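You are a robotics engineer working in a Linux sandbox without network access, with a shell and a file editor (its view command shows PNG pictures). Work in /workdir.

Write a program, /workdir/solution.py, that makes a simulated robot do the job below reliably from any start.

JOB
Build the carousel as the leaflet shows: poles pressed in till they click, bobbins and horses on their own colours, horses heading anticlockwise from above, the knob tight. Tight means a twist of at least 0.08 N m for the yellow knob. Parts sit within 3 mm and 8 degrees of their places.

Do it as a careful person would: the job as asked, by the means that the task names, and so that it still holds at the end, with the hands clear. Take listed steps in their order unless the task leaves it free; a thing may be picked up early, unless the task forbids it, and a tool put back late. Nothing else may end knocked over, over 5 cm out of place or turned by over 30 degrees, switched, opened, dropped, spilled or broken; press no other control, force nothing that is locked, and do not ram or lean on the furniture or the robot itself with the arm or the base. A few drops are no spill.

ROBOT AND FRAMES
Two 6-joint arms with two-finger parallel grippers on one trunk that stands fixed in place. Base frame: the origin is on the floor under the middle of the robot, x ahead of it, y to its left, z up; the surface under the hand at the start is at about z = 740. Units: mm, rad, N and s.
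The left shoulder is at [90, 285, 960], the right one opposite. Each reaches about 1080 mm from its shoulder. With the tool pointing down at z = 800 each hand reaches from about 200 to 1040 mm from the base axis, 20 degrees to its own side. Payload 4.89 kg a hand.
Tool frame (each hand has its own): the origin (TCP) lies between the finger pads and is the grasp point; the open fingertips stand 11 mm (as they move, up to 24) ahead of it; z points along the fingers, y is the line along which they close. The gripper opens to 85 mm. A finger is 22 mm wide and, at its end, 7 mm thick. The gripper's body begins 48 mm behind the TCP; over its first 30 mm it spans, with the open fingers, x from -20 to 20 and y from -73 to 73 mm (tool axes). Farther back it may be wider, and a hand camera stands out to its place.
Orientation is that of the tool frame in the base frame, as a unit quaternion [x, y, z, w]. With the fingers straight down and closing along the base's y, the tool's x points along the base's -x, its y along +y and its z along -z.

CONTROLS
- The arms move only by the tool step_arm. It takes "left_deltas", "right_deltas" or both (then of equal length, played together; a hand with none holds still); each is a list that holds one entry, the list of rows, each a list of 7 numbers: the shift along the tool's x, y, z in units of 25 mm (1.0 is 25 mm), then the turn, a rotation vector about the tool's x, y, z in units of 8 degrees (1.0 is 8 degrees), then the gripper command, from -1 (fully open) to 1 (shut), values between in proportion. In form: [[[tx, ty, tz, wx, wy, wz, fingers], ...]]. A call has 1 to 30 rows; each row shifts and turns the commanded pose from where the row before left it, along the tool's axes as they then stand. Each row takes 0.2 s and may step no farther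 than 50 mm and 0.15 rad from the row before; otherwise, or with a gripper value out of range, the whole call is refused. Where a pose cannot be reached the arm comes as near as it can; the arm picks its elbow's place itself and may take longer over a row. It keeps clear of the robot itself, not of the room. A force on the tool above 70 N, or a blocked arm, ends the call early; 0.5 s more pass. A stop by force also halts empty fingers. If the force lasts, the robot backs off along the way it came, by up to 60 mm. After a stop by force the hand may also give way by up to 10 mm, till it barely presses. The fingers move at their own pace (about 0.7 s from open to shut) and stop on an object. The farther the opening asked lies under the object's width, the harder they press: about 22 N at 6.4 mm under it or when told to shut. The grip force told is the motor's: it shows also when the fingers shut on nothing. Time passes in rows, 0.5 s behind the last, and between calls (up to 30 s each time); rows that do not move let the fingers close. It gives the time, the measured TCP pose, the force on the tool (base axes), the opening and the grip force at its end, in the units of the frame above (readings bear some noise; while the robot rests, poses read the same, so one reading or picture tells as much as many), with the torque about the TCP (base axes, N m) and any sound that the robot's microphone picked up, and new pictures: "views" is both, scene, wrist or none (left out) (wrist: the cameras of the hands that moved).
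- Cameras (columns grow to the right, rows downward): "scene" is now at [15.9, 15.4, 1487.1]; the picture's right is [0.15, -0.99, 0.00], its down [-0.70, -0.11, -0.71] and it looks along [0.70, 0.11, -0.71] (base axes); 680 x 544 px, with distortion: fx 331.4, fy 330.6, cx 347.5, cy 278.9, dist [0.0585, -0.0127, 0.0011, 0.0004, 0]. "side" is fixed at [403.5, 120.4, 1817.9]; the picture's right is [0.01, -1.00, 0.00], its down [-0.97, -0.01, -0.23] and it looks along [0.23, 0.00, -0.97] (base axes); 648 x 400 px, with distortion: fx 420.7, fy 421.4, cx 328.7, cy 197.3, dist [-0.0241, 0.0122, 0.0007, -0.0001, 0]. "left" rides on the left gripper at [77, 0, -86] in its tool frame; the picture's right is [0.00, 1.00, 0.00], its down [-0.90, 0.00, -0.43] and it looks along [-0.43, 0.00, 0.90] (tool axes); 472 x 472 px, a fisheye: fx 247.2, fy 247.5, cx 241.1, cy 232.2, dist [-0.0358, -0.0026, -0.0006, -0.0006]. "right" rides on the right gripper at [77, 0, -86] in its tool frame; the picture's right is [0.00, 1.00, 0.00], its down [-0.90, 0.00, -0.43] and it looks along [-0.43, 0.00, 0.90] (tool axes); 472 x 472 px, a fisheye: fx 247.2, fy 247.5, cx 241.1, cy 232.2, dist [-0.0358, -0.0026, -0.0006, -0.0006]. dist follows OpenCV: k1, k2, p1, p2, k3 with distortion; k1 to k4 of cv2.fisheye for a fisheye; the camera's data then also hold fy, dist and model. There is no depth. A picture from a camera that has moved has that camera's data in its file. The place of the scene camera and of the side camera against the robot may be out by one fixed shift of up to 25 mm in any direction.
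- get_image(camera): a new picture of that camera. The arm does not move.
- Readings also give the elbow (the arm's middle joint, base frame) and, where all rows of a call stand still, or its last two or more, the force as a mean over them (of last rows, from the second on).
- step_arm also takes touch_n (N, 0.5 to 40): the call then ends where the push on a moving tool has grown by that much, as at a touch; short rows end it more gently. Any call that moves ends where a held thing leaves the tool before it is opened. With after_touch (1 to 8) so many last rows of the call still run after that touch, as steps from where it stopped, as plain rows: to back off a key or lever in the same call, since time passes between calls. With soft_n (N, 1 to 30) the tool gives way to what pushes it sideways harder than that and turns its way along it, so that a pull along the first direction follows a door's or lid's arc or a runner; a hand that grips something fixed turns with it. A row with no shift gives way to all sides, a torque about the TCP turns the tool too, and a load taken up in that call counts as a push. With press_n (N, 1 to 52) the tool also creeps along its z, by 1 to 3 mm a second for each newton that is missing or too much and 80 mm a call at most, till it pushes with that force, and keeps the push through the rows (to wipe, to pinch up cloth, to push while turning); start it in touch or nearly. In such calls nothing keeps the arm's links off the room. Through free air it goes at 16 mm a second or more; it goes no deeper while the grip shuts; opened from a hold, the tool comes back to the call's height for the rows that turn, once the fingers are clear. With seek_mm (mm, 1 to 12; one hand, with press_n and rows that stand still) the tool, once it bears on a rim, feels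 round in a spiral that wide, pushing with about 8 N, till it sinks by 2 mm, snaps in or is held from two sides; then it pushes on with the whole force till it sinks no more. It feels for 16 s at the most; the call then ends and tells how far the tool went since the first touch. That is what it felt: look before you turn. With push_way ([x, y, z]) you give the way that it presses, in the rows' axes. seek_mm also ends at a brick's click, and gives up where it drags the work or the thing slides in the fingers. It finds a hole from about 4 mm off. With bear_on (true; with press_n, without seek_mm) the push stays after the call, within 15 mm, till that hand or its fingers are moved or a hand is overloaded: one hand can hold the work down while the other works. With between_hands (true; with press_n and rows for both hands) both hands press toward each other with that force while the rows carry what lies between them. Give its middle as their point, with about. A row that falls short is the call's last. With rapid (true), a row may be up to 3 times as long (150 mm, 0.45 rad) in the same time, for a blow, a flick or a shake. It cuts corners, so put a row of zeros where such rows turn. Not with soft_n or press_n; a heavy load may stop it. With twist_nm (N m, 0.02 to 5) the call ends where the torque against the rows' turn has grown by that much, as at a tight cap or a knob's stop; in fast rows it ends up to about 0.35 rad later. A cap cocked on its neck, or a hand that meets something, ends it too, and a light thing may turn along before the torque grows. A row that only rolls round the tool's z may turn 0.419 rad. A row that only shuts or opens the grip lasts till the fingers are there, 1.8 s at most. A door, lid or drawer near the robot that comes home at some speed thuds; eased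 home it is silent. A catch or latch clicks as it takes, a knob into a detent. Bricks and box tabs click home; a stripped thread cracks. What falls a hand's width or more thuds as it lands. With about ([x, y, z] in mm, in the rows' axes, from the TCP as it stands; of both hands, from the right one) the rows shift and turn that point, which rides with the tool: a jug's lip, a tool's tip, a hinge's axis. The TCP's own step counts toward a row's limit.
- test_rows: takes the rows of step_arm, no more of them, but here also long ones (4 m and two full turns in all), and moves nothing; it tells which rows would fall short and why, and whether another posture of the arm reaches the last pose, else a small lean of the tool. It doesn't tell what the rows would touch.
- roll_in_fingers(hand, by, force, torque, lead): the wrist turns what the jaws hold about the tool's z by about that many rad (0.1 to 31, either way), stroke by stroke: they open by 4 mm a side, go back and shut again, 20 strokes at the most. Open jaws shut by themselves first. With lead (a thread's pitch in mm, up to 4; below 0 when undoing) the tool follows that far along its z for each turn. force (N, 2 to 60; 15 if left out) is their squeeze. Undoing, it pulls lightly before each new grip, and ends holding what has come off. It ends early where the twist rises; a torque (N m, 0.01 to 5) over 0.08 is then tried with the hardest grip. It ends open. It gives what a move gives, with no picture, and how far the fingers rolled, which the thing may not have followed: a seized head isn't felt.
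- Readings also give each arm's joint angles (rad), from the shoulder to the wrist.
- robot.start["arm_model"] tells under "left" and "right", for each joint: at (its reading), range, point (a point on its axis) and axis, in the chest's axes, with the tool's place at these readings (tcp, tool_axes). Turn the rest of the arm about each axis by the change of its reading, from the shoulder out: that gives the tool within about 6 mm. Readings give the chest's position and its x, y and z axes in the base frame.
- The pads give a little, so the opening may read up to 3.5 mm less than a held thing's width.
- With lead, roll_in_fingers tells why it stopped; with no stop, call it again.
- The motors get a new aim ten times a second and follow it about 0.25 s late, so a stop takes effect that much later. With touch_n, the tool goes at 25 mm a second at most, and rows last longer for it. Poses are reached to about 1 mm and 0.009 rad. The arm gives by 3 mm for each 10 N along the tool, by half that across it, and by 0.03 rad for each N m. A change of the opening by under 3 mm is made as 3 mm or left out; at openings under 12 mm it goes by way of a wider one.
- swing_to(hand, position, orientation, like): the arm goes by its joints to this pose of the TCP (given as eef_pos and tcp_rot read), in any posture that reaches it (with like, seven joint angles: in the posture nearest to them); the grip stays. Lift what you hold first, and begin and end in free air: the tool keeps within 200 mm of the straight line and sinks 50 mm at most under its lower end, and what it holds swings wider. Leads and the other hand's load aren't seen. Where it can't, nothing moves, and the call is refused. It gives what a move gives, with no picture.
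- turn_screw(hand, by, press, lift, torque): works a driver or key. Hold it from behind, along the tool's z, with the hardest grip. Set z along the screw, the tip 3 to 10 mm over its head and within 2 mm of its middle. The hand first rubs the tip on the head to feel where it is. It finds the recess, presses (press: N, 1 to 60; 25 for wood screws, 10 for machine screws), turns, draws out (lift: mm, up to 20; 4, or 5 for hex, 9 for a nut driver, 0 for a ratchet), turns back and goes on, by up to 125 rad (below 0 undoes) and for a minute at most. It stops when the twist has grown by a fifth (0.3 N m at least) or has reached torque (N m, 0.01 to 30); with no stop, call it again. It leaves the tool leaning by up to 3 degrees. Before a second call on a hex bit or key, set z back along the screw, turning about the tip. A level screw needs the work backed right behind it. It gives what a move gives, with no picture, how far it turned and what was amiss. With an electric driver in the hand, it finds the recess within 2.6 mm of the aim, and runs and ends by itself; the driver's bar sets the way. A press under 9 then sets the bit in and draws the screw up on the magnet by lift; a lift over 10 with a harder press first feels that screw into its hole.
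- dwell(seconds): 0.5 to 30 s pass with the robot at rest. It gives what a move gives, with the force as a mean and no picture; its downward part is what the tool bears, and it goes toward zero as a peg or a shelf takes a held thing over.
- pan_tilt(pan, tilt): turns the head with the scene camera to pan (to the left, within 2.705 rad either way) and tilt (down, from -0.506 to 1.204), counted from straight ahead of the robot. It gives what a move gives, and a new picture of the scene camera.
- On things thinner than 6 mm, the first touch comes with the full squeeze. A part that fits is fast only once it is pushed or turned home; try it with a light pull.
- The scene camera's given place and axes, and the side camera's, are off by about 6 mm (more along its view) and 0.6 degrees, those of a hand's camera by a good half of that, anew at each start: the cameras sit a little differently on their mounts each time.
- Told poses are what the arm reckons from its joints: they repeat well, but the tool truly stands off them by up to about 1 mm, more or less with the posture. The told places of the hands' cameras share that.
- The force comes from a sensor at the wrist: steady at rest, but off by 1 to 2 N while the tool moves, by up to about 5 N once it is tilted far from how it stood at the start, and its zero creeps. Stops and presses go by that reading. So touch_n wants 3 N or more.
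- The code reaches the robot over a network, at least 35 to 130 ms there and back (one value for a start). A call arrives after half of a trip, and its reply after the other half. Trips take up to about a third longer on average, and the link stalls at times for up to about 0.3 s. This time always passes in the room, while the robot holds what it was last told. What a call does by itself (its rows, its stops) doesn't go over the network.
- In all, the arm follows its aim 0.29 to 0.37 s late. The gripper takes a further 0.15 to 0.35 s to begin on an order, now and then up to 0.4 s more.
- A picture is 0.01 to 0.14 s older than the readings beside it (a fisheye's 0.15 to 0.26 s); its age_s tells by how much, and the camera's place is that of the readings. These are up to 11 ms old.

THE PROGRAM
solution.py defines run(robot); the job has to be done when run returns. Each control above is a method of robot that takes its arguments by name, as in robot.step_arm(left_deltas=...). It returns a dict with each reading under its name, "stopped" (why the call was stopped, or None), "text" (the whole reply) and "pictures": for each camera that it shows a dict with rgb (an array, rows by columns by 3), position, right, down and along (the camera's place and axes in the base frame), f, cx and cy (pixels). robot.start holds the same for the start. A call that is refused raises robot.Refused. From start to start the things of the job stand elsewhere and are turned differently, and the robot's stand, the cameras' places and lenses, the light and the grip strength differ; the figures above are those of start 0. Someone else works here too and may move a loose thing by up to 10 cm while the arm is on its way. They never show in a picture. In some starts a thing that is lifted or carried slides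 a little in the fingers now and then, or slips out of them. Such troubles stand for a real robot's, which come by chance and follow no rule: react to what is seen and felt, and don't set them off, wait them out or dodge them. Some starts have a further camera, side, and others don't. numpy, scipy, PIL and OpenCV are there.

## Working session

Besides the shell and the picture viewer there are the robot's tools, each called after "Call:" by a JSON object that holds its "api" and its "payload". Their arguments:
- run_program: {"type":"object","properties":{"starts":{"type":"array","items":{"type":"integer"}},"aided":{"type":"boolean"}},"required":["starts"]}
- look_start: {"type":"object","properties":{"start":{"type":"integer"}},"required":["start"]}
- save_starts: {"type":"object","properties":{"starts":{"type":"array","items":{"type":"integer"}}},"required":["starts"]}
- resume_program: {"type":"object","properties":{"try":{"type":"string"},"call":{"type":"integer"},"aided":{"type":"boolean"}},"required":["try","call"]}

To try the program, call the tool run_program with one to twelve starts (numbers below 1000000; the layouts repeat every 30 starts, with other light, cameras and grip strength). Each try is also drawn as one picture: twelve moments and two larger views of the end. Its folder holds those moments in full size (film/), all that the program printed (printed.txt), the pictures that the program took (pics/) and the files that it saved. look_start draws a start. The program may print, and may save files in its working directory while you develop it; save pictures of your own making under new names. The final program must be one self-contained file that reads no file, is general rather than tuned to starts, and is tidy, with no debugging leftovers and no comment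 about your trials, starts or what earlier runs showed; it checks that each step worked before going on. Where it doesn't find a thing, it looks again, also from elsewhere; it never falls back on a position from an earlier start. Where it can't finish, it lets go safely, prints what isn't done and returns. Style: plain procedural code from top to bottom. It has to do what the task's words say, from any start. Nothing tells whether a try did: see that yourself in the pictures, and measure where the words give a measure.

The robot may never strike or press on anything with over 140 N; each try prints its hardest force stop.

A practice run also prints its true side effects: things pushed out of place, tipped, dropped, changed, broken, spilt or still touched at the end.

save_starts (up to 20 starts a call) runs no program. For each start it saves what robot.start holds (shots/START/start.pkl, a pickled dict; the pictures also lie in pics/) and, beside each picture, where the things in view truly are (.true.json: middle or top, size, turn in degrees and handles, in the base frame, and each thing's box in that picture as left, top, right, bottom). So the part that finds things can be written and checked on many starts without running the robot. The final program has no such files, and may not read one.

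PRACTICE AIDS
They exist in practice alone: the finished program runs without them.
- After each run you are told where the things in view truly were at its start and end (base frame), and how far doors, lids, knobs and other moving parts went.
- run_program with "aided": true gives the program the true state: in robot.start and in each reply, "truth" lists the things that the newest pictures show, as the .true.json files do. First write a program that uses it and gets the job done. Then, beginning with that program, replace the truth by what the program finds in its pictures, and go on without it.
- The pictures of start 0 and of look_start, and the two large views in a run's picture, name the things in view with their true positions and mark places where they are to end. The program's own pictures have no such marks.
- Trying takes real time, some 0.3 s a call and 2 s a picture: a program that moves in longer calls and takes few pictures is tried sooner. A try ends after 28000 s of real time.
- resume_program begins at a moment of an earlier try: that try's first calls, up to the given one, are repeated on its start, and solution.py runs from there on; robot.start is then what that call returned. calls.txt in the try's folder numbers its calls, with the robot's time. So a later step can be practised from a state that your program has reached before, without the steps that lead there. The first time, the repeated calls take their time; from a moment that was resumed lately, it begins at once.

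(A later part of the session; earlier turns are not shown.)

```bash
cd /workdir && ls && cat mk.sh && cat src/1_base.py
```

```text
__pycache__
cal7.pkl
cols.py
crop.py
dev
dims.py
dims2.py
dims3.py
geo.py
he.py
mk.sh
mos.py
pics
runs
shots
solution.py
src
start0
summ.py
t1.py
v.png
v2.png
#!/bin/bash
# mk.sh [final | dev [run call]]
cd /workdir
cat src/[1-9]_*.py > solution.py
if [ "$1" != final ]; then
  if [ -n "$2" ]; then echo "RESUME=('$2',$3)" >> solution.py; else echo "RESUME=None" >> solution.py; fi
  cat dev/hooks.py >> solution.py
  [ -f dev/extra.py ] && cat dev/extra.py >> solution.py
fi
python3 -m py_compile solution.py
"""Builds the toy carousel: turntable, column, poles, bobbins, horses, canopy, knob.

Every thing on the table, and the hand itself, is modelled as a few convex solids. The same models
serve to find the things in pictures, to measure their places and to keep the arms clear of them.
Lengths are in mm; a pose is a 4 x 4 matrix in the base frame unless its name says otherwise.
"""
import functools
import itertools

import cv2
import numpy as np
from numpy.linalg import inv, norm
from scipy.ndimage import gaussian_filter1d
from scipy.spatial import ConvexHull
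from scipy.spatial.transform import Rotation

TABLE = 740.0
SIDE = {"left": 1, "right": -1}
BOBBIN_HEIGHT = {"red": 20.0, "green": 25.5, "orange": 31.0, "purple": 36.5, "yellow": 42.0}
SOCKET_CIRCLE = 70.0
SOCKET_TOP = 26.0
POLE_LENGTH = 122.0
AXLE_TOP = 225.5

# Range of hue (degrees) and least saturation, in a picture balanced on the grey table.
HUES = {"red": (-20, 12, 0.28), "orange": (12, 35, 0.40), "wood": (24, 52, 0.22),
        "yellow": (40, 72, 0.33), "green": (92, 148, 0.22), "teal": (160, 194, 0.25),
        "blue": (205, 242, 0.28), "purple": (248, 300, 0.22)}
ALIKE = {"orange": ("wood",), "yellow": ("wood",), "wood": ("orange", "yellow")}

THINGS = []     # all that is known to stand on the table, sit on the carousel or lie in a hand
STATE = {}      # the robot, its last readings, what each hand was last told, the cameras' corrections


class Setback(Exception):
    """A step did not work; the text says what was seen or felt."""


# ---------------------------------------------------------------- poses

def shift(x, y, z):
    pose = np.eye(4)
    pose[:3, 3] = x, y, z
    return pose


def turn(x, y, z):
    """A turn by a rotation vector in degrees."""
    pose = np.eye(4)
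    pose[:3, :3] = cv2.Rodrigues(np.radians([x, y, z]))[0]
    return pose


def twist(six):
    return shift(*six[:3]) @ turn(*six[3:])


def apply(pose, points):
    return np.asarray(points, float) @ pose[:3, :3].T + pose[:3, 3]


def raised(pose, height):
    return shift(0, 0, height) @ pose


def turn_vector(pose):
    return np.degrees(Rotation.from_matrix(pose[:3, :3]).as_rotvec())


def heading(pose):
    return np.degrees(np.arctan2(pose[1, 0], pose[0, 0]))


def lean(pose):
    return np.degrees(np.arccos(np.clip(pose[2, 2], -1, 1)))


def upright(pose):
    return shift(*pose[:3, 3]) @ turn(0, 0, heading(pose))


def apart(a, b):
    """The level distance between two poses."""
    return norm(a[:2, 3] - b[:2, 3])


def wrap(degrees):
    return (degrees + 180) % 360 - 180


# ---------------------------------------------------------------- models

def solid(colour, corners, spacing=2.5):
    """A convex piece. Each edge sample holds its place, its direction and its two faces' normals."""
    corners = np.array(corners, float)
    hull = ConvexHull(corners)
    normals = hull.equations[:, :3]
    edges = []
    for face, others in enumerate(hull.neighbors):
        for k, other in enumerate(others):
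            if face < other and normals[face] @ normals[other] < 0.99995:
                a, b = corners[np.delete(hull.simplices[face], k)]
                count = max(1, round(norm(b - a) / spacing))
                edges += [[a + (b - a) * (i + 0.5) / count, (b - a) / norm(b - a), normals[face], normals[other]]
                          for i in range(count)]
    faces = corners[hull.simplices]
    areas = norm(np.cross(faces[:, 1] - faces[:, 0], faces[:, 2] - faces[:, 0]), axis=1) / 2
    chance = np.random.default_rng(0)
    drawn = faces[chance.choice(len(faces), int(areas.sum() / spacing ** 2 / 5), p=areas / areas.sum())]
    skin = np.einsum("nk,nkj->nj", chance.dirichlet([1, 1, 1], len(drawn)), drawn)
    centre = corners.mean(0)
    return {"colour": colour, "corners": corners, "planes": np.unique(hull.equations.round(5), axis=0),
            "edges": np.array(edges), "skin": skin, "centre": centre,
            "radius": norm(corners - centre, axis=1).max()}


def circle(radius, z, x=0.0, y=0.0, count=24):
    angles = np.arange(count) * 2 * np.pi / count
    return np.c_[x + radius * np.cos(angles), y + radius * np.sin(angles), np.full(count, z)]


def turned(colour, profile, x=0.0, y=0.0):
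    """A round solid from (radius, height) pairs."""
    count = 72 if profile[0][0] > 50 else 24
    return solid(colour, np.vstack([circle(r, z, x, y, count) for r, z in profile]))


def slab(colour, outline, thickness, spacing=2.5):
    """A flat solid from an outline of (x, z) pairs."""
    return solid(colour, [(x, s * thickness / 2, z) for x, z in outline for s in (-1, 1)], spacing)


def hole(radius, z, x=0.0, y=0.0, facing=1):
    """Edge samples for the rim of a hole."""
    inward = -circle(1, 0)
    up = np.array([0, 0, facing])
    return np.stack([circle(radius, z, x, y), np.cross(inward, up), up + 0.01 * inward, 0.01 * inward - up], 1)


def outside(piece, points):
    """How far points lie outside a solid (never more than the true distance)."""
    return (points @ piece["planes"][:, :3].T + piece["planes"][:, 3]).max(-1)


def shape(solids, holes=()):
    edges = list(holes)
    for piece in solids:
        keep = np.ones(len(piece["edges"]), bool)
        for other in solids:
            if other is not piece and other["colour"] == piece["colour"]:
                keep &= outside(other, piece["edges"][:, 0]) > 0.1
        edges.append(piece["edges"][keep])
    cloud = np.vstack([part for s in solids for part in (s["corners"], s["edges"][:, 0], s["skin"])])
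    cloud = cloud[np.unique((cloud / 4).round(), axis=0, return_index=True)[1]]
    return {"solids": solids, "edges": np.vstack(edges), "cloud": cloud,
            "corners": np.vstack([s["corners"] for s in solids]), "middle": (cloud.min(0) + cloud.max(0)) / 2}


def socket_place(index):
    return turn(0, 0, 72 * index) @ shift(SOCKET_CIRCLE, 0, 0)


def turntable_shape(colours=()):
    solids = [turned("wood", [(97.8, 0), (97.8, 12)]), turned("wood", [(18.8, 12), (18.8, 36)])]
    holes = [hole(6.5, 36)]
    for index, colour in enumerate(colours):
        x, y = socket_place(index)[:2, 3]
        solids.append(turned(colour, [(13, 12), (13, SOCKET_TOP)], x, y))
        holes.append(hole(6.7, SOCKET_TOP, x, y))
    return shape(solids, holes)


def tube_shape(colour, radius, height):
    return shape([turned(colour, [(radius, 0), (radius, height)])], [hole(6.7, height), hole(6.7, 0, facing=-1)])


def horse_shape(colour):
    """The bore is the z axis and the horse heads along x."""
    return shape([slab(colour, [(-26, 14), (25.5, 14), (26.5, 22), (25, 36), (-20, 36), (-26, 31)], 20),
                  slab(colour, [(14.5, 14), (16, 0), (24, 0), (25.5, 14)], 20),
                  slab(colour, [(-14.5, 14), (-18, 0), (-26.5, 0), (-26, 14)], 20),
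                  slab(colour, [(12.5, 36), (16, 52), (19, 57), (22, 58), (27.5, 47), (26, 36)], 17),
                  slab(colour, [(22, 55), (26, 56.5), (38.5, 47), (36, 42), (26, 45.5)], 17),
                  slab("white", [(-26, 33), (-31.5, 30), (-33.5, 14), (-26, 21)], 5.5)], [hole(6.8, 36)])


def canopy_shape():
    solids = [turned("white", [(17, 29), (17, 52)])]
    rings = [circle(r, z, count=72) for r, z in ((97.9, 0), (97.9, 7), (16, 30))]
    for stripe in range(12):
        sector = np.arange(6 * stripe, 6 * stripe + 7) % 72
        corners = np.vstack([ring[sector] for ring in rings] + [[0, 0, 0], [0, 0, 30]])
        solids.append(solid("white" if stripe % 2 else "red", corners, 4))
    return shape(solids, [hole(6.4, 52)])


def new_thing(kind, colour, model):
    """A thing is "unseen", "loose", "held" or "mounted"."""
    name = f"{colour} {kind}" if kind in ("bobbin", "horse") else kind
    thing = {"kind": kind, "colour": colour, "name": name, "shape": model, "pose": np.eye(4), "state": "unseen"}
    THINGS.append(thing)
    return thing


def list_things():
    """Large things come first, so that they are known when the small ones are looked for."""
    THINGS.clear()
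    new_thing("foot", "blue", shape([turned("blue", [(85, 0), (85, 15.5), (82.5, 18)]),
                                     turned("white", [(22, 18), (22, 20)]),
                                     turned("wood", [(6, 20), (6, 211), (4.5, 213.5)]),
                                     turned("steel", [(3.8, 213.5), (3.8, AXLE_TOP)])]))
    new_thing("canopy", "red", canopy_shape())
    new_thing("turntable", "wood", turntable_shape())
    new_thing("leaflet", "white", shape([slab("white", [(0, 0), (150, 261), (152, 260), (2, 0)], 426, 8)]))
    new_thing("rack", "wood", shape([slab("wood", [(-95, 0), (95, 0), (95, 4), (-95, 4)], 60),
                                     slab("wood", [(-95, 4), (95, 4), (95, 30), (-95, 30)], 40)]))
    new_thing("column", "teal", tube_shape("teal", 18, 104))
    for colour in BOBBIN_HEIGHT:
        new_thing("horse", colour, horse_shape(colour))
    new_thing("knob", "yellow", shape([turned("yellow", [(14.7, 0), (14.7, 19.5), (5.5, 30.5)])],
                                      [hole(4.3, 0, facing=-1)]))
    for colour, height in BOBBIN_HEIGHT.items():
        new_thing("bobbin", colour, tube_shape(colour, 11, height))
    for slot in range(5):
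        new_thing("pole", "white", shape([turned("white", [(5.9, 0), (5.9, POLE_LENGTH)])]))["slot"] = slot


def the(name):
    return next(thing for thing in THINGS if thing["name"] == name)


def standing(but=()):
    """The things whose places are known and that no hand holds."""
    return [t for t in THINGS if t["state"] in ("loose", "mounted") and not any(t is b for b in but)]


def middle(thing):
    return apply(thing["pose"], thing["shape"]["middle"])


def fingertip(opening):
    """How far the fingertips stand ahead of the TCP."""
    return np.sqrt(57.15 ** 2 - (opening / 2 - 4.9) ** 2) - 32.7


@functools.lru_cache(None)
def hand_shape(opening):
    """The gripper with its camera, in the tool frame."""
    pad, tip = opening / 2, fingertip(opening)
    knuckle_y, knuckle_z = np.interp(opening, [0, 42, 85], [54.5, 59, 62]), np.interp(opening, [0, 85], [-60, -84])
    finger = [(11, [(pad, tip), (pad + 7, tip), (pad + 14.5, tip - 7), (pad + 14.5, tip - 40), (pad, tip - 40)]),
              (13.5, [(pad + 1, tip - 38), (pad + 14, tip - 38), (pad + 28, tip - 44), (pad + 31, tip - 50),
                      (knuckle_y + 6, knuckle_z + 2), (knuckle_y + 5, knuckle_z - 5), (35, -92)]),
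              (19.5, [(pad + 1, tip - 39), (pad + 14, tip - 40), (pad + 14, tip - 48), (19, -88), (7, -84)])]
    solids = [solid("black", [(x, side * y, z) for y, z in outline for x in (-half, half)], 6)
              for half, outline in finger for side in (-1, 1)]
    palm = [(15, 27, -48), (20, 42, -78), (30, 38, -100)]
    solids.append(solid("black", [(a * x, b * y, z) for x, y, z in palm for a in (-1, 1) for b in (-1, 1)], 6))
    solids.append(solid("black", np.vstack([circle(39.5, z, count=12) for z in (-98, -200)]), 20))
    solids.append(slab("black", [(-56, -82), (-20, -82), (-20, -122), (-56, -122)], 36, 20))
    camera = [slab("black", [(63, -93), (89, -82), (101, -105), (76, -117)], 28, 20),
              slab("black", [(35, -112), (70, -100), (76, -114), (35, -130)], 20, 20)]
    return {"solids": solids, "camera": camera}
```

```bash
cd /workdir && cat src/2_vision.py
```

```text
# ---------------------------------------------------------------- pictures

def eye(picture):
    """The camera's pose: the told one with the correction found for its mount."""
    return picture["told"] @ STATE["mount"][picture["camera"]]


def project(picture, points):
    local = apply(inv(eye(picture)), points)
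    x, y, z = local[..., 0], local[..., 1], local[..., 2]
    k = picture["dist"]
    if picture["model"] == "fisheye":
        r = np.hypot(x, y) + 1e-9
        angle = np.minimum(np.arctan2(r, z), 1.5)
        scale = angle * np.polyval([k[3], k[2], k[1], k[0], 1], angle ** 2) / r
        u, v = x * scale, y * scale
    else:
        depth = np.maximum(z, np.hypot(x, y) / 1.6 + 1e-9)
        x, y = x / depth, y / depth
        r2 = x * x + y * y
        scale = np.polyval([k[4], k[1], k[0], 1], r2)
        u = x * scale + 2 * k[2] * x * y + k[3] * (r2 + 2 * x * x)
        v = y * scale + k[2] * (r2 + 2 * y * y) + 2 * k[3] * x * y
    return np.stack([picture["f"] * u + picture["cx"], picture["fy"] * v + picture["cy"]], -1)


def sample(image, pixels):
    """An image's values at a two-dimensional array of pixel places; zero beyond its border."""
    pixels = pixels.astype(np.float32)
    return cv2.remap(image.astype(np.float32, copy=False), pixels[..., 0], pixels[..., 1], cv2.INTER_LINEAR)


def paint(mask, pixels):
    cv2.fillConvexPoly(mask, cv2.convexHull((pixels * 16).round().astype(np.int32)), 1, shift=4)


def outline_points(piece):
    return np.vstack([piece["corners"], piece["edges"][::1 + len(piece["edges"]) // 80, 0]])


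def grown(mask, pixels):
    return cv2.dilate(mask.astype(np.uint8), np.ones((2 * pixels + 1, 2 * pixels + 1), np.uint8)) > 0


def table_grid(height, step=4):
    x, y = np.mgrid[260:1160:step, -780:780:step]
    return np.stack([x, y, np.full(x.shape, TABLE + height)], -1)


def prepare(camera, raw, blockers):
    """Adds to a picture its camera's pose, the pixels not covered by the hand, and balanced colours."""
    picture = dict(raw, camera=camera, blockers=blockers, told=np.eye(4))
    axes = np.array([raw["right"], raw["down"], raw["along"]]).T
    picture["told"][:3] = np.c_[Rotation.from_matrix(axes).as_matrix(), raw["position"]]
    rgb = raw["rgb"].astype(np.float32)
    rows, columns = np.indices(rgb.shape[:2])
    covered = np.ones(rgb.shape[:2], np.uint8)
    covered[1:-1, 1:-1] = 0
    if raw["model"] == "fisheye":
        covered[np.hypot(columns - raw["cx"], rows - raw["cy"]) > 0.98 * raw["f"]] = 1
    picture["lens"] = ~grown(covered, 2)
    for blocker in blockers[:1]:
        for piece in blocker["shape"]["solids"]:
            paint(covered, project(picture, apply(blocker["pose"], outline_points(piece))))
    picture["open"] = ~grown(covered, 2)
    smooth = cv2.GaussianBlur(rgb, (0, 0), 0.7) + 1
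    spots = project(picture, table_grid(0, 12)[16:56, 28:-28])
    seen = sample(smooth, spots)[sample(picture["open"], spots) > 0.99]
    tints = seen / seen.mean(1, keepdims=True)
    if camera not in STATE["tint"]:
        tint = np.median(tints, 0)
        for window in (0.1, 0.04):
            tint = np.median(tints[abs(tints - tint).max(1) < window], 0)
        STATE["tint"][camera] = tint
    grey = seen[abs(tints - STATE["tint"][camera]).max(1, initial=0) < 0.05]
    level = np.median(grey) if len(grey) > 30 else np.median(smooth[picture["open"]])
    picture["hsv"] = cv2.cvtColor(smooth / STATE["tint"][camera] / np.float32(level), cv2.COLOR_RGB2HSV)
    picture["contrast"] = rgb - 0.35 * rgb.mean(2, keepdims=True)
    return picture


def coloured(picture, colour):
    hue, saturation, value = cv2.split(picture["hsv"])
    if colour == "white":
        return (saturation < 0.16) & (value > 1.12)
    if colour == "grey":
        return (saturation < 0.07) & (value > 0.62)
    low, high, least = HUES[colour]
    return ((hue - low) % 360 < high - low) & (saturation > least) & (saturation * value > 0.09)


def hidden(points, viewpoint, things, margin=-0.3):
    """Which points have one of the things, grown by the margin, between them and the viewpoint."""
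    result = np.zeros(len(points), bool)
    for thing in things:
        back = inv(thing["pose"])
        start, ends = apply(back, viewpoint), apply(back, points)
        rays = ends - start
        for piece in thing["shape"]["solids"]:
            along = np.clip(rays @ (piece["centre"] - start) / (rays ** 2).sum(1), 0, 1)
            near = norm(start + along[:, None] * rays - piece["centre"], axis=1) < piece["radius"] + 3
            if near.any():
                normals, offsets = piece["planes"][:, :3], piece["planes"][:, 3] - margin
                a, b = normals @ start + offsets, ends[near] @ normals.T + offsets
                crossing = a / np.where(a == b, 1e-9, a - b)
                enter = np.where(a > 0, np.where(b > 0, 2, crossing), 0).max(1)
                leave = np.where((a <= 0) & (b > 0), crossing, 1).min(1)
                result[near] |= enter < leave
    return result


# ---------------------------------------------------------------- finding things by their colour

def colour_views(thing, pictures):
    """For each picture: the pixels of the thing's colour, and those where nothing else can be taken for it."""
    alike = (thing["colour"],) + ALIKE.get(thing["colour"], ())
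    views = []
    for picture in pictures:
        taken = np.zeros(picture["open"].shape, np.uint8)
        for other in standing([thing]) + picture["blockers"][1:]:
            for piece in other["shape"]["solids"] if other["shape"] is not thing["shape"] else ():
                if piece["colour"] in alike or other["kind"] == "leaflet" or other["state"] == "held":
                    paint(taken, project(picture, apply(other["pose"], outline_points(piece))))
        usable = picture["open"] & ~grown(taken, 2)
        views.append((picture, coloured(picture, thing["colour"]) & usable, usable))
    return views


def overlap(thing, pose, views):
    """How well the thing at this pose covers the pixels of its colour there, from 0 to 1."""
    pieces = [outline_points(s) for s in thing["shape"]["solids"] if s["colour"] == thing["colour"]]
    points, cuts = apply(pose, np.vstack(pieces)), np.cumsum([len(p) for p in pieces])[:-1]
    both, either = 0, 25
    for picture, mask, usable in views:
        pixels = project(picture, points)
        border = 4 + 0.15 * np.ptp(pixels, axis=0).min()
        low = np.maximum(pixels.min(0) - border, 0).astype(int)
        high = np.minimum(pixels.max(0) + border + 1, mask.shape[::-1]).astype(int)
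        if (high > low).all():
            window = np.s_[low[1]:high[1], low[0]:high[0]]
            drawn = np.zeros(mask[window].shape, np.uint8)
            for part in np.split(pixels - low, cuts):
                paint(drawn, part)
            both += np.count_nonzero(drawn & mask[window])
            either += np.count_nonzero(drawn & usable[window] | mask[window])
    return both / either


def slide_to_best(thing, pose, views, steps):
    """Shifts and turns a pose on the table for as long as the overlap grows."""
    best = overlap(thing, pose, views)
    degrees_per_mm = 115 / np.ptp(thing["shape"]["corners"], axis=0).max()
    for step in steps:
        for _ in range(12):
            before = best
            for x, y, angle in np.vstack([np.eye(3), -np.eye(3)]) * step:
                pivot = shift(*apply(pose, thing["shape"]["middle"]))
                trial = pivot @ shift(x, y, 0) @ turn(0, 0, angle * degrees_per_mm) @ inv(pivot) @ pose
                score = overlap(thing, trial, views)
                if score > best + 1e-3:
                    best, pose = score, trial
            if best == before:
                break
    return best, pose


def mosaic(views, height):
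    """The share of the views in which each spot of a level plane shows the colour."""
    grid = table_grid(height)
    hits, seen = 0, 0
    for picture, mask, usable in views:
        spots = project(picture, grid)
        hits, seen = hits + sample(mask, spots), seen + sample(usable, spots)
    return hits / (seen + 0.3)


def find_table(pictures):
    """Marks the spots of the grid that belong to the grey table, not to its neighbours."""
    grey = mosaic([(p, coloured(p, "grey") & p["open"], p["open"]) for p in pictures], 0) > 0.45
    grey = cv2.morphologyEx(grey.astype(np.uint8), cv2.MORPH_OPEN, np.ones((7, 7), np.uint8))
    _, labels, stats, _ = cv2.connectedComponentsWithStats(grey)
    large = [i for i in range(1, len(stats)) if stats[i, cv2.CC_STAT_AREA] > 0.2 * stats[1:, cv2.CC_STAT_AREA].max()]
    STATE["table"] = np.zeros_like(grey)
    paint(STATE["table"], np.argwhere(np.isin(labels, large))[:, ::-1])


def resting(thing, attitude, spot, floor=TABLE):
    """The pose of a thing that rests in this attitude with its middle over the spot."""
    centre = apply(attitude, thing["shape"]["middle"])
    bottom = apply(attitude, thing["shape"]["corners"])[:, 2].min()
    return shift(spot[0] - centre[0], spot[1] - centre[1], floor - bottom) @ attitude


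def attitudes(thing):
    """The ways in which a thing may stand upright, as far as they look different."""
    angles = {"horse": range(0, 360, 20), "rack": range(-90, 90, 10), "canopy": range(0, 60, 12),
              "leaflet": range(-40, 41, 10)}.get(thing["kind"], [0])
    return [turn(0, 0, angle) for angle in angles]


def search(thing, pictures, ways):
    """The best overlap and its pose for a thing anywhere on the table, in one of these attitudes."""
    views = colour_views(thing, pictures)
    size = np.ptp(apply(ways[0], thing["shape"]["corners"]), axis=0)
    height = 15 if thing["kind"] == "foot" else size[2] / 2
    heat = cv2.GaussianBlur(mosaic(views, height), (0, 0), np.sqrt(size[0] * size[1]) / 14) * STATE["table"]
    grid, least = table_grid(height), 0.3 * heat.max()
    found = [(0.0, thing["pose"])]
    for _ in range(4):
        if heat.max() <= max(least, 0.02):
            break
        spot = grid[np.unravel_index(heat.argmax(), heat.shape)]
        heat[norm(grid - spot, axis=2) < 15 + size[:2].max() / 2] = 0
        clear = [v for v in views if not hidden(spot[None], eye(v[0])[:3, 3], standing([thing]))[0]]
        starts = sorted((resting(thing, way, spot) for way in ways), key=lambda p: -overlap(thing, p, clear))
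        steps = [step for step in (32, 16, 8, 4, 2) if step <= max(4, size[:2].max() / 10)]
        found += [slide_to_best(thing, pose, clear, steps) for pose in starts[:1 + len(starts) // 6]]
    return max(found, key=lambda entry: entry[0])


def read_sockets(pictures):
    """Finds how the turntable is turned and in which order its sockets are coloured."""
    turntable = the("turntable")
    centre = shift(*turntable["pose"][:3, 3])
    band = apply(centre, np.stack([circle(SOCKET_CIRCLE + r, SOCKET_TOP - 3, count=360) for r in range(-10, 11, 2)]))
    angles = {}
    for colour in BOBBIN_HEIGHT:
        share = 0
        for picture in pictures:
            hue, saturation, _ = cv2.split(picture["hsv"])
            unlike_wood = (abs(hue - 37) > 8) | (saturation > 0.68)
            share += sample(coloured(picture, colour) & unlike_wood & picture["open"], project(picture, band)).mean(0)
        angles[colour] = gaussian_filter1d(share, 7, mode="wrap").argmax()
    order = sorted(angles, key=angles.get)
    starts = np.array([angles[colour] - 72 * index for index, colour in enumerate(order)])
    if np.ptp(starts) > 20:
        return False
    turntable.update(shape=turntable_shape(order), sockets=order, pose=centre @ turn(0, 0, starts.mean()))
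    return True


# ---------------------------------------------------------------- measuring things by their edges

def edge_profiles(things, picture, span):
    """For the visible edge points: place, pixels across the edge per mm, whether it is a contour, and
    the picture's edge strength at each half pixel across it."""
    viewpoint = eye(picture)[:3, 3]
    chosen = []
    for thing in things:
        edges = thing["shape"]["edges"] @ thing["pose"][:3, :3].T
        edges[:, 0] += thing["pose"][:3, 3]
        facing = np.einsum("nkj,nj->nk", edges[:, 2:], viewpoint - edges[:, 0]) > 0
        sharp = (edges[:, 2] * edges[:, 3]).sum(1) < 0.3
        contour = facing[:, 0] != facing[:, 1]
        chosen.append((edges[contour | sharp & facing.all(1)], contour[contour | sharp & facing.all(1)]))
    edges, contour = (np.concatenate(column) for column in zip(*chosen))
    points = edges[:, 0]
    pixels = project(picture, points)
    blockers = [b for b in picture["blockers"] if b["shape"] is not things[0]["shape"]]
    keep = sample(picture["lens"], pixels[None])[0] > 0.99
    keep[keep] = ~hidden(points[keep], viewpoint, blockers, 1.5)
    keep[keep] = ~hidden(points[keep], viewpoint, standing(things) + things)
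    if keep.sum() < 6:
        return None
    edges, contour, points, pixels = edges[keep], contour[keep], points[keep], pixels[keep]
    slope = np.stack([project(picture, points + 0.1 * axis) - pixels for axis in np.eye(3)], -1) / 0.1
    along = np.einsum("nij,nj->ni", slope, edges[:, 1])
    along /= norm(along, axis=1, keepdims=True) + 1e-9
    across = along[:, ::-1] * [1, -1]
    across *= np.where(np.einsum("ni,nij,nj->n", across, slope, edges[:, 2] + edges[:, 3]) < 0, -1, 1)[:, None]
    line = pixels[:, None] + across[:, None] * np.arange(-2 * span, 2 * span + 1)[:, None] / 2
    profile = sum(sample(picture["contrast"], line + along[:, None] * side) for side in (-1, 0, 1)) / 3
    strength = 2 * norm(gaussian_filter1d(profile, 1.2, axis=1, order=1, mode="nearest"), axis=2)
    return points, np.einsum("ni,nij->nj", across, slope), contour, strength


def nearest_edges(strength, window):
    """The offset in pixels of the best edge near each profile's middle, and the weight it deserves."""
    offsets = (np.arange(1, strength.shape[1] - 1) - strength.shape[1] // 2) / 2
    before, here, after = strength[:, :-2], strength[:, 1:-1], strength[:, 2:]
    merit = np.where((here > before) & (here >= after), here, 0) * np.exp(-0.5 * (offsets / window) ** 2)
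    rows, best = np.arange(len(strength)), merit.argmax(1)
    a, b, c = before[rows, best], here[rows, best], after[rows, best]
    offset = offsets[best] + np.clip(0.25 * (c - a) / np.maximum(2 * b - a - c, 1e-6), -0.25, 0.25)
    return offset, b ** 2 / (b ** 2 + 5 ** 2) / (1 + (offset / (0.6 * window)) ** 2) ** 2


def twist_slopes(points, slopes, frame):
    """Pixels across each edge for a shift (mm) and a turn (degrees) in the axes of a frame."""
    arms, local = apply(inv(frame), points), slopes @ frame[:3, :3]
    return np.c_[local, np.radians(np.cross(arms, local))]


def fit(things, pictures, spread, frame=None):
    """Moves things as one body till their edges lie on those in the pictures. spread holds the expected
    errors along and about the frame's axes. Returns the share of the edges that were found."""
    frame = shift(*middle(things[0])) if frame is None else frame
    spread = np.array(spread, float) + 1e-4
    poses = [thing["pose"] for thing in things]
    chance = np.random.default_rng(0)
    six, share = np.zeros(6), 0.0
    for window in (None, 2.0, 1.4, 1.2):
        seen = [edge_profiles(things, picture, 5 if window else 24) for picture in pictures]
        if all(entry is None for entry in seen):
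            return 0.0
        points, slopes, contour, strength = (np.concatenate(c) for c in zip(*[e for e in seen if e is not None]))
        slopes = twist_slopes(points, slopes, frame @ shift(*six[:3]))
        if window is None:
            few = chance.permutation(len(points))[:400]
            merit = strength[few] ** 2 / (strength[few] ** 2 + 8 ** 2)
            for scale in (1.3, 0.5, 0.2):
                trials = np.vstack([six, six + chance.normal(size=(1500, 6)) * spread * scale])
                cells = np.clip((2 * slopes[few] @ trials.T + 48.5).astype(int), 0, 96)
                scores = np.take_along_axis(gaussian_filter1d(merit, 0.5 + scale, axis=1), cells, 1).mean(0)
                six = trials[(scores - 0.004 * ((trials / spread) ** 2).sum(1)).argmax()]
        else:
            offset, weight = nearest_edges(strength, window)
            share = np.mean(weight > 0.15)
            weight *= min(1, 40 * len(pictures) / len(weight)) / 0.3 ** 2
            terms, prior = np.c_[slopes, contour], np.r_[spread, 0.3] ** -2
            six = six + np.linalg.solve(terms.T * weight @ terms + np.diag(prior),
                                        terms.T @ (weight * offset) - prior * np.r_[six, 0])[:6]
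        for thing, pose in zip(things, poses):
            thing["pose"] = frame @ twist(six) @ inv(frame) @ pose
    return share


def calibrate(camera, pictures, things):
    """Finds how a hand's camera sits on its mount, from pictures of the same things from several sides."""
    prior = np.r_[[4, 4, 4, 0.5, 0.5, 0.5, 0.3, 1.0], [5, 5, 0.15, 3] * len(things)] ** -2.0
    total = np.zeros(len(prior))
    for window in (5.0, 4.0, 3.0, 2.5, 2.0, 1.5, 1.2, 1.2):
        matrix, vector = np.diag(prior), -prior * total
        for picture, (index, thing) in itertools.product(pictures, enumerate(things)):
            seen = edge_profiles([thing], picture, 10)
            if seen is not None:
                points, slopes, contour, strength = seen
                offset, weight = nearest_edges(strength, window)
                weight *= min(1, 60 / len(weight)) * np.mean(weight > 0.15) ** 2 / 0.3 ** 2
                terms = np.zeros((len(points), len(prior)))
                terms[:, :8] = np.c_[-twist_slopes(points, slopes, eye(picture)), contour, slopes[:, 2]]
                own = twist_slopes(points, slopes, shift(*thing["pose"][:3, 3]))
                terms[:, 8 + 4 * index:12 + 4 * index] = own[:, [0, 1, 2, 5]]
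                matrix, vector = matrix + terms.T * weight @ terms, vector + terms.T @ (weight * offset)
        change = np.linalg.solve(matrix, vector)
        total += change
        STATE["mount"][camera] = STATE["mount"][camera] @ twist(change[:6])
        for thing, (x, y, z, angle) in zip(things, change[8:].reshape(-1, 4)):
            thing["pose"] = shift(x, y, z + change[7]) @ thing["pose"] @ turn(0, 0, angle)
    for thing in things:
        thing["pose"][2, 3] = TABLE
```

```bash
cd /workdir && cat src/3_motion.py
```

```text
# ---------------------------------------------------------------- reach and clearance

def pointing(angle, tilt=0):
    """The tool pointing down, turned about the vertical, and tilted so that its camera sinks."""
    return turn(0, 0, angle) @ turn(0, 180 - tilt, 0)


def posture(hand, tool):
    """The arm's links and wrist roll for a tool pose, elbow up; None where that is out of reach."""
    side, axis = SIDE[hand], tool[:3, 2]
    base = np.array([60.0, 420.0 * side, 960.0])
    wrist = tool[:3, 3] - 242 * axis
    x, y = (wrist - base)[:2]
    if np.hypot(x, y) < 230 or side * tool[1, 3] < -380:
        return None
    swing = np.arctan2(y, x) + side * np.arcsin(134 / np.hypot(x, y))
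    ahead, left = np.array([np.cos(swing), np.sin(swing), 0]), np.array([-np.sin(swing), np.cos(swing), 0])
    if abs(axis @ left) > 0.9 or abs(swing) > 1.6:
        return None
    link = np.cross(axis, left)
    link /= norm(link)
    bend = wrist - 100 * link
    out, up = (bend - base) @ ahead, bend[2] - base[2]
    stretch = np.hypot(out, up)
    if not 200 < stretch < 806:
        return None
    elbow_angle = np.arccos((stretch ** 2 - 425 ** 2 - 392 ** 2) / (2 * 425 * 392))
    shoulder = np.arctan2(out, up) - np.arctan2(392 * np.sin(elbow_angle), 425 + 392 * np.cos(elbow_angle))
    roll = np.degrees(np.arctan2(link @ tool[:3, 1], -link @ tool[:3, 0]))
    if abs(roll) > 170:
        return None
    elbow = base + 425 * (np.sin(shoulder) * ahead + [0, 0, np.cos(shoulder)])
    return {"roll": roll, "stretch": stretch,
            "links": [(wrist + 45 * axis, wrist - 30 * axis), (wrist, bend - 30 * link),
                      (bend, bend + 157 * side * left), (bend + 127 * side * left, elbow)]}


def obstacles(things):
    return np.vstack([apply(thing["pose"], thing["shape"]["cloud"]) for thing in things] + [np.zeros((0, 3))])


def distance_to(solids, points, limit):
    """The least distance from points to solids, or the limit if that is less."""
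    for piece in solids:
        near = points[((points - piece["centre"]) ** 2).sum(1) < (piece["radius"] + max(limit, 0)) ** 2]
        if len(near):
            limit = min(limit, outside(piece, near).min())
    return limit


def clearance(hand, tool, opening, cloud, load=None, limit=15.0):
    """The room between arm, hand and load on one side and the table and a cloud of points on the other.
    load is a thing's shape and the tool's pose in its frame. Poses out of reach have no room."""
    arm = posture(hand, tool)
    if arm is None:
        return -99.0
    model = hand_shape(round(opening))
    bodies = [(model["solids"] + model["camera"], tool)]
    if load:
        bodies.append((load[0]["solids"], tool @ inv(load[1])))
    for solids, pose in bodies:
        corners = apply(pose, np.vstack([piece["corners"] for piece in solids]))
        low, high = corners.min(0), corners.max(0)
        near = cloud[cloud[:, 2] > low[2] - 15]
        near = near[((near > low - 15) & (near < high + 15)).all(1)]
        limit = distance_to(solids, apply(inv(pose), near), min(limit, low[2] - TABLE))
    for a, b in arm["links"]:
        near = cloud[cloud[:, 2] > min(a[2], b[2]) - 70] - a
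        if len(near):
            along = np.clip(near @ (b - a) / ((b - a) @ (b - a)), 0, 1)
            limit = min(limit, norm(near - along[:, None] * (b - a), axis=1).min() - 55)
    return limit


def between(hand, start, goal, stride, degrees, eased=False):
    """Poses on the straight way to a goal, rolling the way that the wrist's range allows."""
    axis = np.cross(start[:3, 2], goal[:3, 2])
    tilt = axis / (norm(axis) + 1e-12) * np.degrees(np.arctan2(norm(axis), start[:3, 2] @ goal[:3, 2]))
    roll = heading(inv(turn(*tilt) @ start) @ goal)
    first, last = posture(hand, start), posture(hand, goal)
    if first and last:
        roll += 360 * round((last["roll"] - first["roll"] - roll) / 360)
    way = goal[:3, 3] - start[:3, 3]
    count = int(np.ceil(max(norm(way) / stride, np.hypot(roll, norm(tilt)) / degrees, 1)))
    shares = np.r_[0.4, np.ones(count), 0.4] if eased else np.ones(count)
    attitude = shift(*-start[:3, 3]) @ start
    return [shift(*start[:3, 3] + way * s) @ turn(*tilt * s) @ attitude @ turn(0, 0, roll * s)
            for s in np.cumsum(shares) / shares.sum()]


def route(hand, start, goal, opening, load):
    """The corners of the shortest, lowest free way that could be found, or None."""
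    cloud = obstacles(standing())
    ends = [clearance(hand, pose, opening, cloud, load) for pose in (start, goal)]
    if ends[1] < 0:
        return None
    midway = between(hand, start, goal, 1e6, 1e6, eased=True)[1]
    detours = [the("foot")["pose"][:2, 3] + offset for offset in circle(150, 0, count=8)[:, :2]]
    detours.append((start[:2, 3] + goal[:2, 3]) / 2 - [120, 0])
    ways = [[goal]]
    for height in np.arange(max(start[2, 3], goal[2, 3]), 1170, 35):
        over_start, over_goal = raised(start, height - start[2, 3]), raised(goal, height - goal[2, 3])
        ways += [[over_start, over_goal, goal], [over_start, goal], [over_goal, goal]]
        for spot, attitude in itertools.product(detours, (midway, goal)):
            via = shift(*np.r_[spot, height] - attitude[:3, 3]) @ attitude
            ways += [[over_start, via, over_goal, goal], [via, over_goal, goal], [over_start, via, goal]]
    known = {}

    def free(a, b):
        key = (a.tobytes(), b.tobytes())
        if key not in known:
            known[key] = posture(hand, b) is not None and all(
                clearance(hand, pose, opening, cloud, load) > min(
                    12, *(room - 1 + 0.25 * apart(pose, end) for room, end in zip(ends, (start, goal))))
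                for pose in between(hand, a, b, 14, 6))
        return known[key]

    def length(way):
        return norm(np.diff([pose[:3, 3] for pose in [start] + way], axis=0), axis=1).sum() + 15 * len(way)

    ends[0] = max(ends[0], -20)
    return next((way for way in sorted(ways, key=length) if all(map(free, [start] + way, way))), None)


# ---------------------------------------------------------------- moving and looking

def reading(hand, name):
    return STATE["readings"][f"{hand}_{name}"]


def tool_pose(hand):
    pose = shift(*reading(hand, "eef_pos"))
    pose[:3, :3] = Rotation.from_quat(reading(hand, "tcp_rot")).as_matrix()
    return pose


def held_by(hand):
    return next((thing for thing in THINGS if thing["state"] == "held" and thing["hand"] == hand), None)


def load_of(hand):
    thing = held_by(hand)
    return thing and (thing["shape"], thing["hold"])


def command(control, **arguments):
    """Runs one of the robot's controls and keeps the readings and the held things' poses up to date."""
    robot = STATE["robot"]
    try:
        STATE["readings"] = getattr(robot, control)(**arguments)
    except robot.Refused as refusal:
        raise Setback(f"the robot refused a move: {refusal}") from refusal
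    for thing in filter(None, map(held_by, SIDE)):
        thing["pose"] = tool_pose(thing["hand"]) @ inv(thing["hold"])
    return STATE["readings"]


def check_grip(hand):
    thing = held_by(hand)
    if thing and reading(hand, "width") < thing["width"] - 4:
        thing["state"] = "unseen"
        raise Setback(f"the {thing['name']} slipped out of the fingers")


def play(hand, poses, **options):
    """Takes the tool through poses, one to a row. Returns why it was stopped, or None."""
    fingers = float(np.clip(1 - STATE["opening"][hand] / 42.5, -1, 1))
    steps = [inv(a) @ b for a, b in zip([tool_pose(hand)] + poses, poses)]
    rows = [[*map(float, step[:3, 3] / 25), *map(float, turn_vector(step) / 8), fingers] for step in steps]
    for first in range(0, len(rows), 30):
        stopped = command("step_arm", **{f"{hand}_deltas": [rows[first:first + 30]]}, **options)["stopped"]
        if stopped and held_by(hand):
            command("dwell", seconds=0.6)
        check_grip(hand)
        if stopped:
            return stopped
    return None


def move(hand, *corners):
    """Goes through free air along straight lines."""
    poses = [tool_pose(hand)]
    for corner in corners:
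        if not np.allclose(corner, poses[-1], atol=1e-3):
            poses += between(hand, poses[-1], corner, 32 if held_by(hand) else 45, 8, eased=True) + [corner]
    stopped = play(hand, poses[1:-1])
    if stopped:
        raise Setback(f"the {hand} arm was stopped: {stopped}")
    if norm((tool_pose(hand) - corners[-1])[:3, 3]) > 12:
        raise Setback(f"the {hand} arm fell short of its aim")


def travel(hand, goal):
    way = route(hand, tool_pose(hand), goal, reading(hand, "width"), load_of(hand))
    if way is None:
        raise Setback(f"the {hand} arm has no free way")
    move(hand, *way)


def settle(hand, goal, point=(0, 0, 0), within=0.25):
    """Corrects the last millimetre, till a point given in the tool frame stands where the goal has it."""
    for attempt in range(5):
        now = tool_pose(hand)
        error = apply(goal, point) - apply(now, point)
        skewed = attempt < 2 and norm(turn_vector(inv(now) @ goal)) > 0.45
        if not skewed and norm(error * [1, 1, 0.4]) < within:
            return
        aim = goal if skewed else shift(*error) @ now
        play(hand, between(hand, now, aim, 5, 2) + [aim])


def lower(hand, depth, stride, touch=5.0):
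    """Goes straight down and stops at a touch. Returns whether it got there without one."""
    now = tool_pose(hand)
    return not play(hand, between(hand, now, raised(now, -depth), stride, 8), touch_n=touch)


def set_fingers(hand, opening):
    if opening != STATE["opening"][hand]:
        STATE["opening"][hand] = opening
        play(hand, [tool_pose(hand)] * 2)


def look(hand):
    """A picture from a hand's camera, taken at rest."""
    command("dwell", seconds=0.5)
    check_grip(hand)
    blockers = [{"shape": hand_shape(round(reading(hand, "width"))), "pose": tool_pose(hand)}]
    if held_by(hand):
        blockers.append(dict(held_by(hand)))
    return prepare(hand, STATE["robot"].get_image(camera=hand)["pictures"][hand], blockers)


def camera_over(hand, spot, attitude):
    """The tool pose, in the given attitude, that brings the hand's camera to a spot."""
    return shift(*np.array(spot) - apply(attitude, [77, 0, -86])) @ attitude


def park(hand):
    goal = shift(380, 680 * SIDE[hand], 1080) @ pointing(0)
    if norm((tool_pose(hand) - goal)[:3, 3]) > 20:
        travel(hand, goal)


def take_over(hand):
    """Clears the table for one arm by parking the other."""
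    park(next(other for other in SIDE if other != hand))
```

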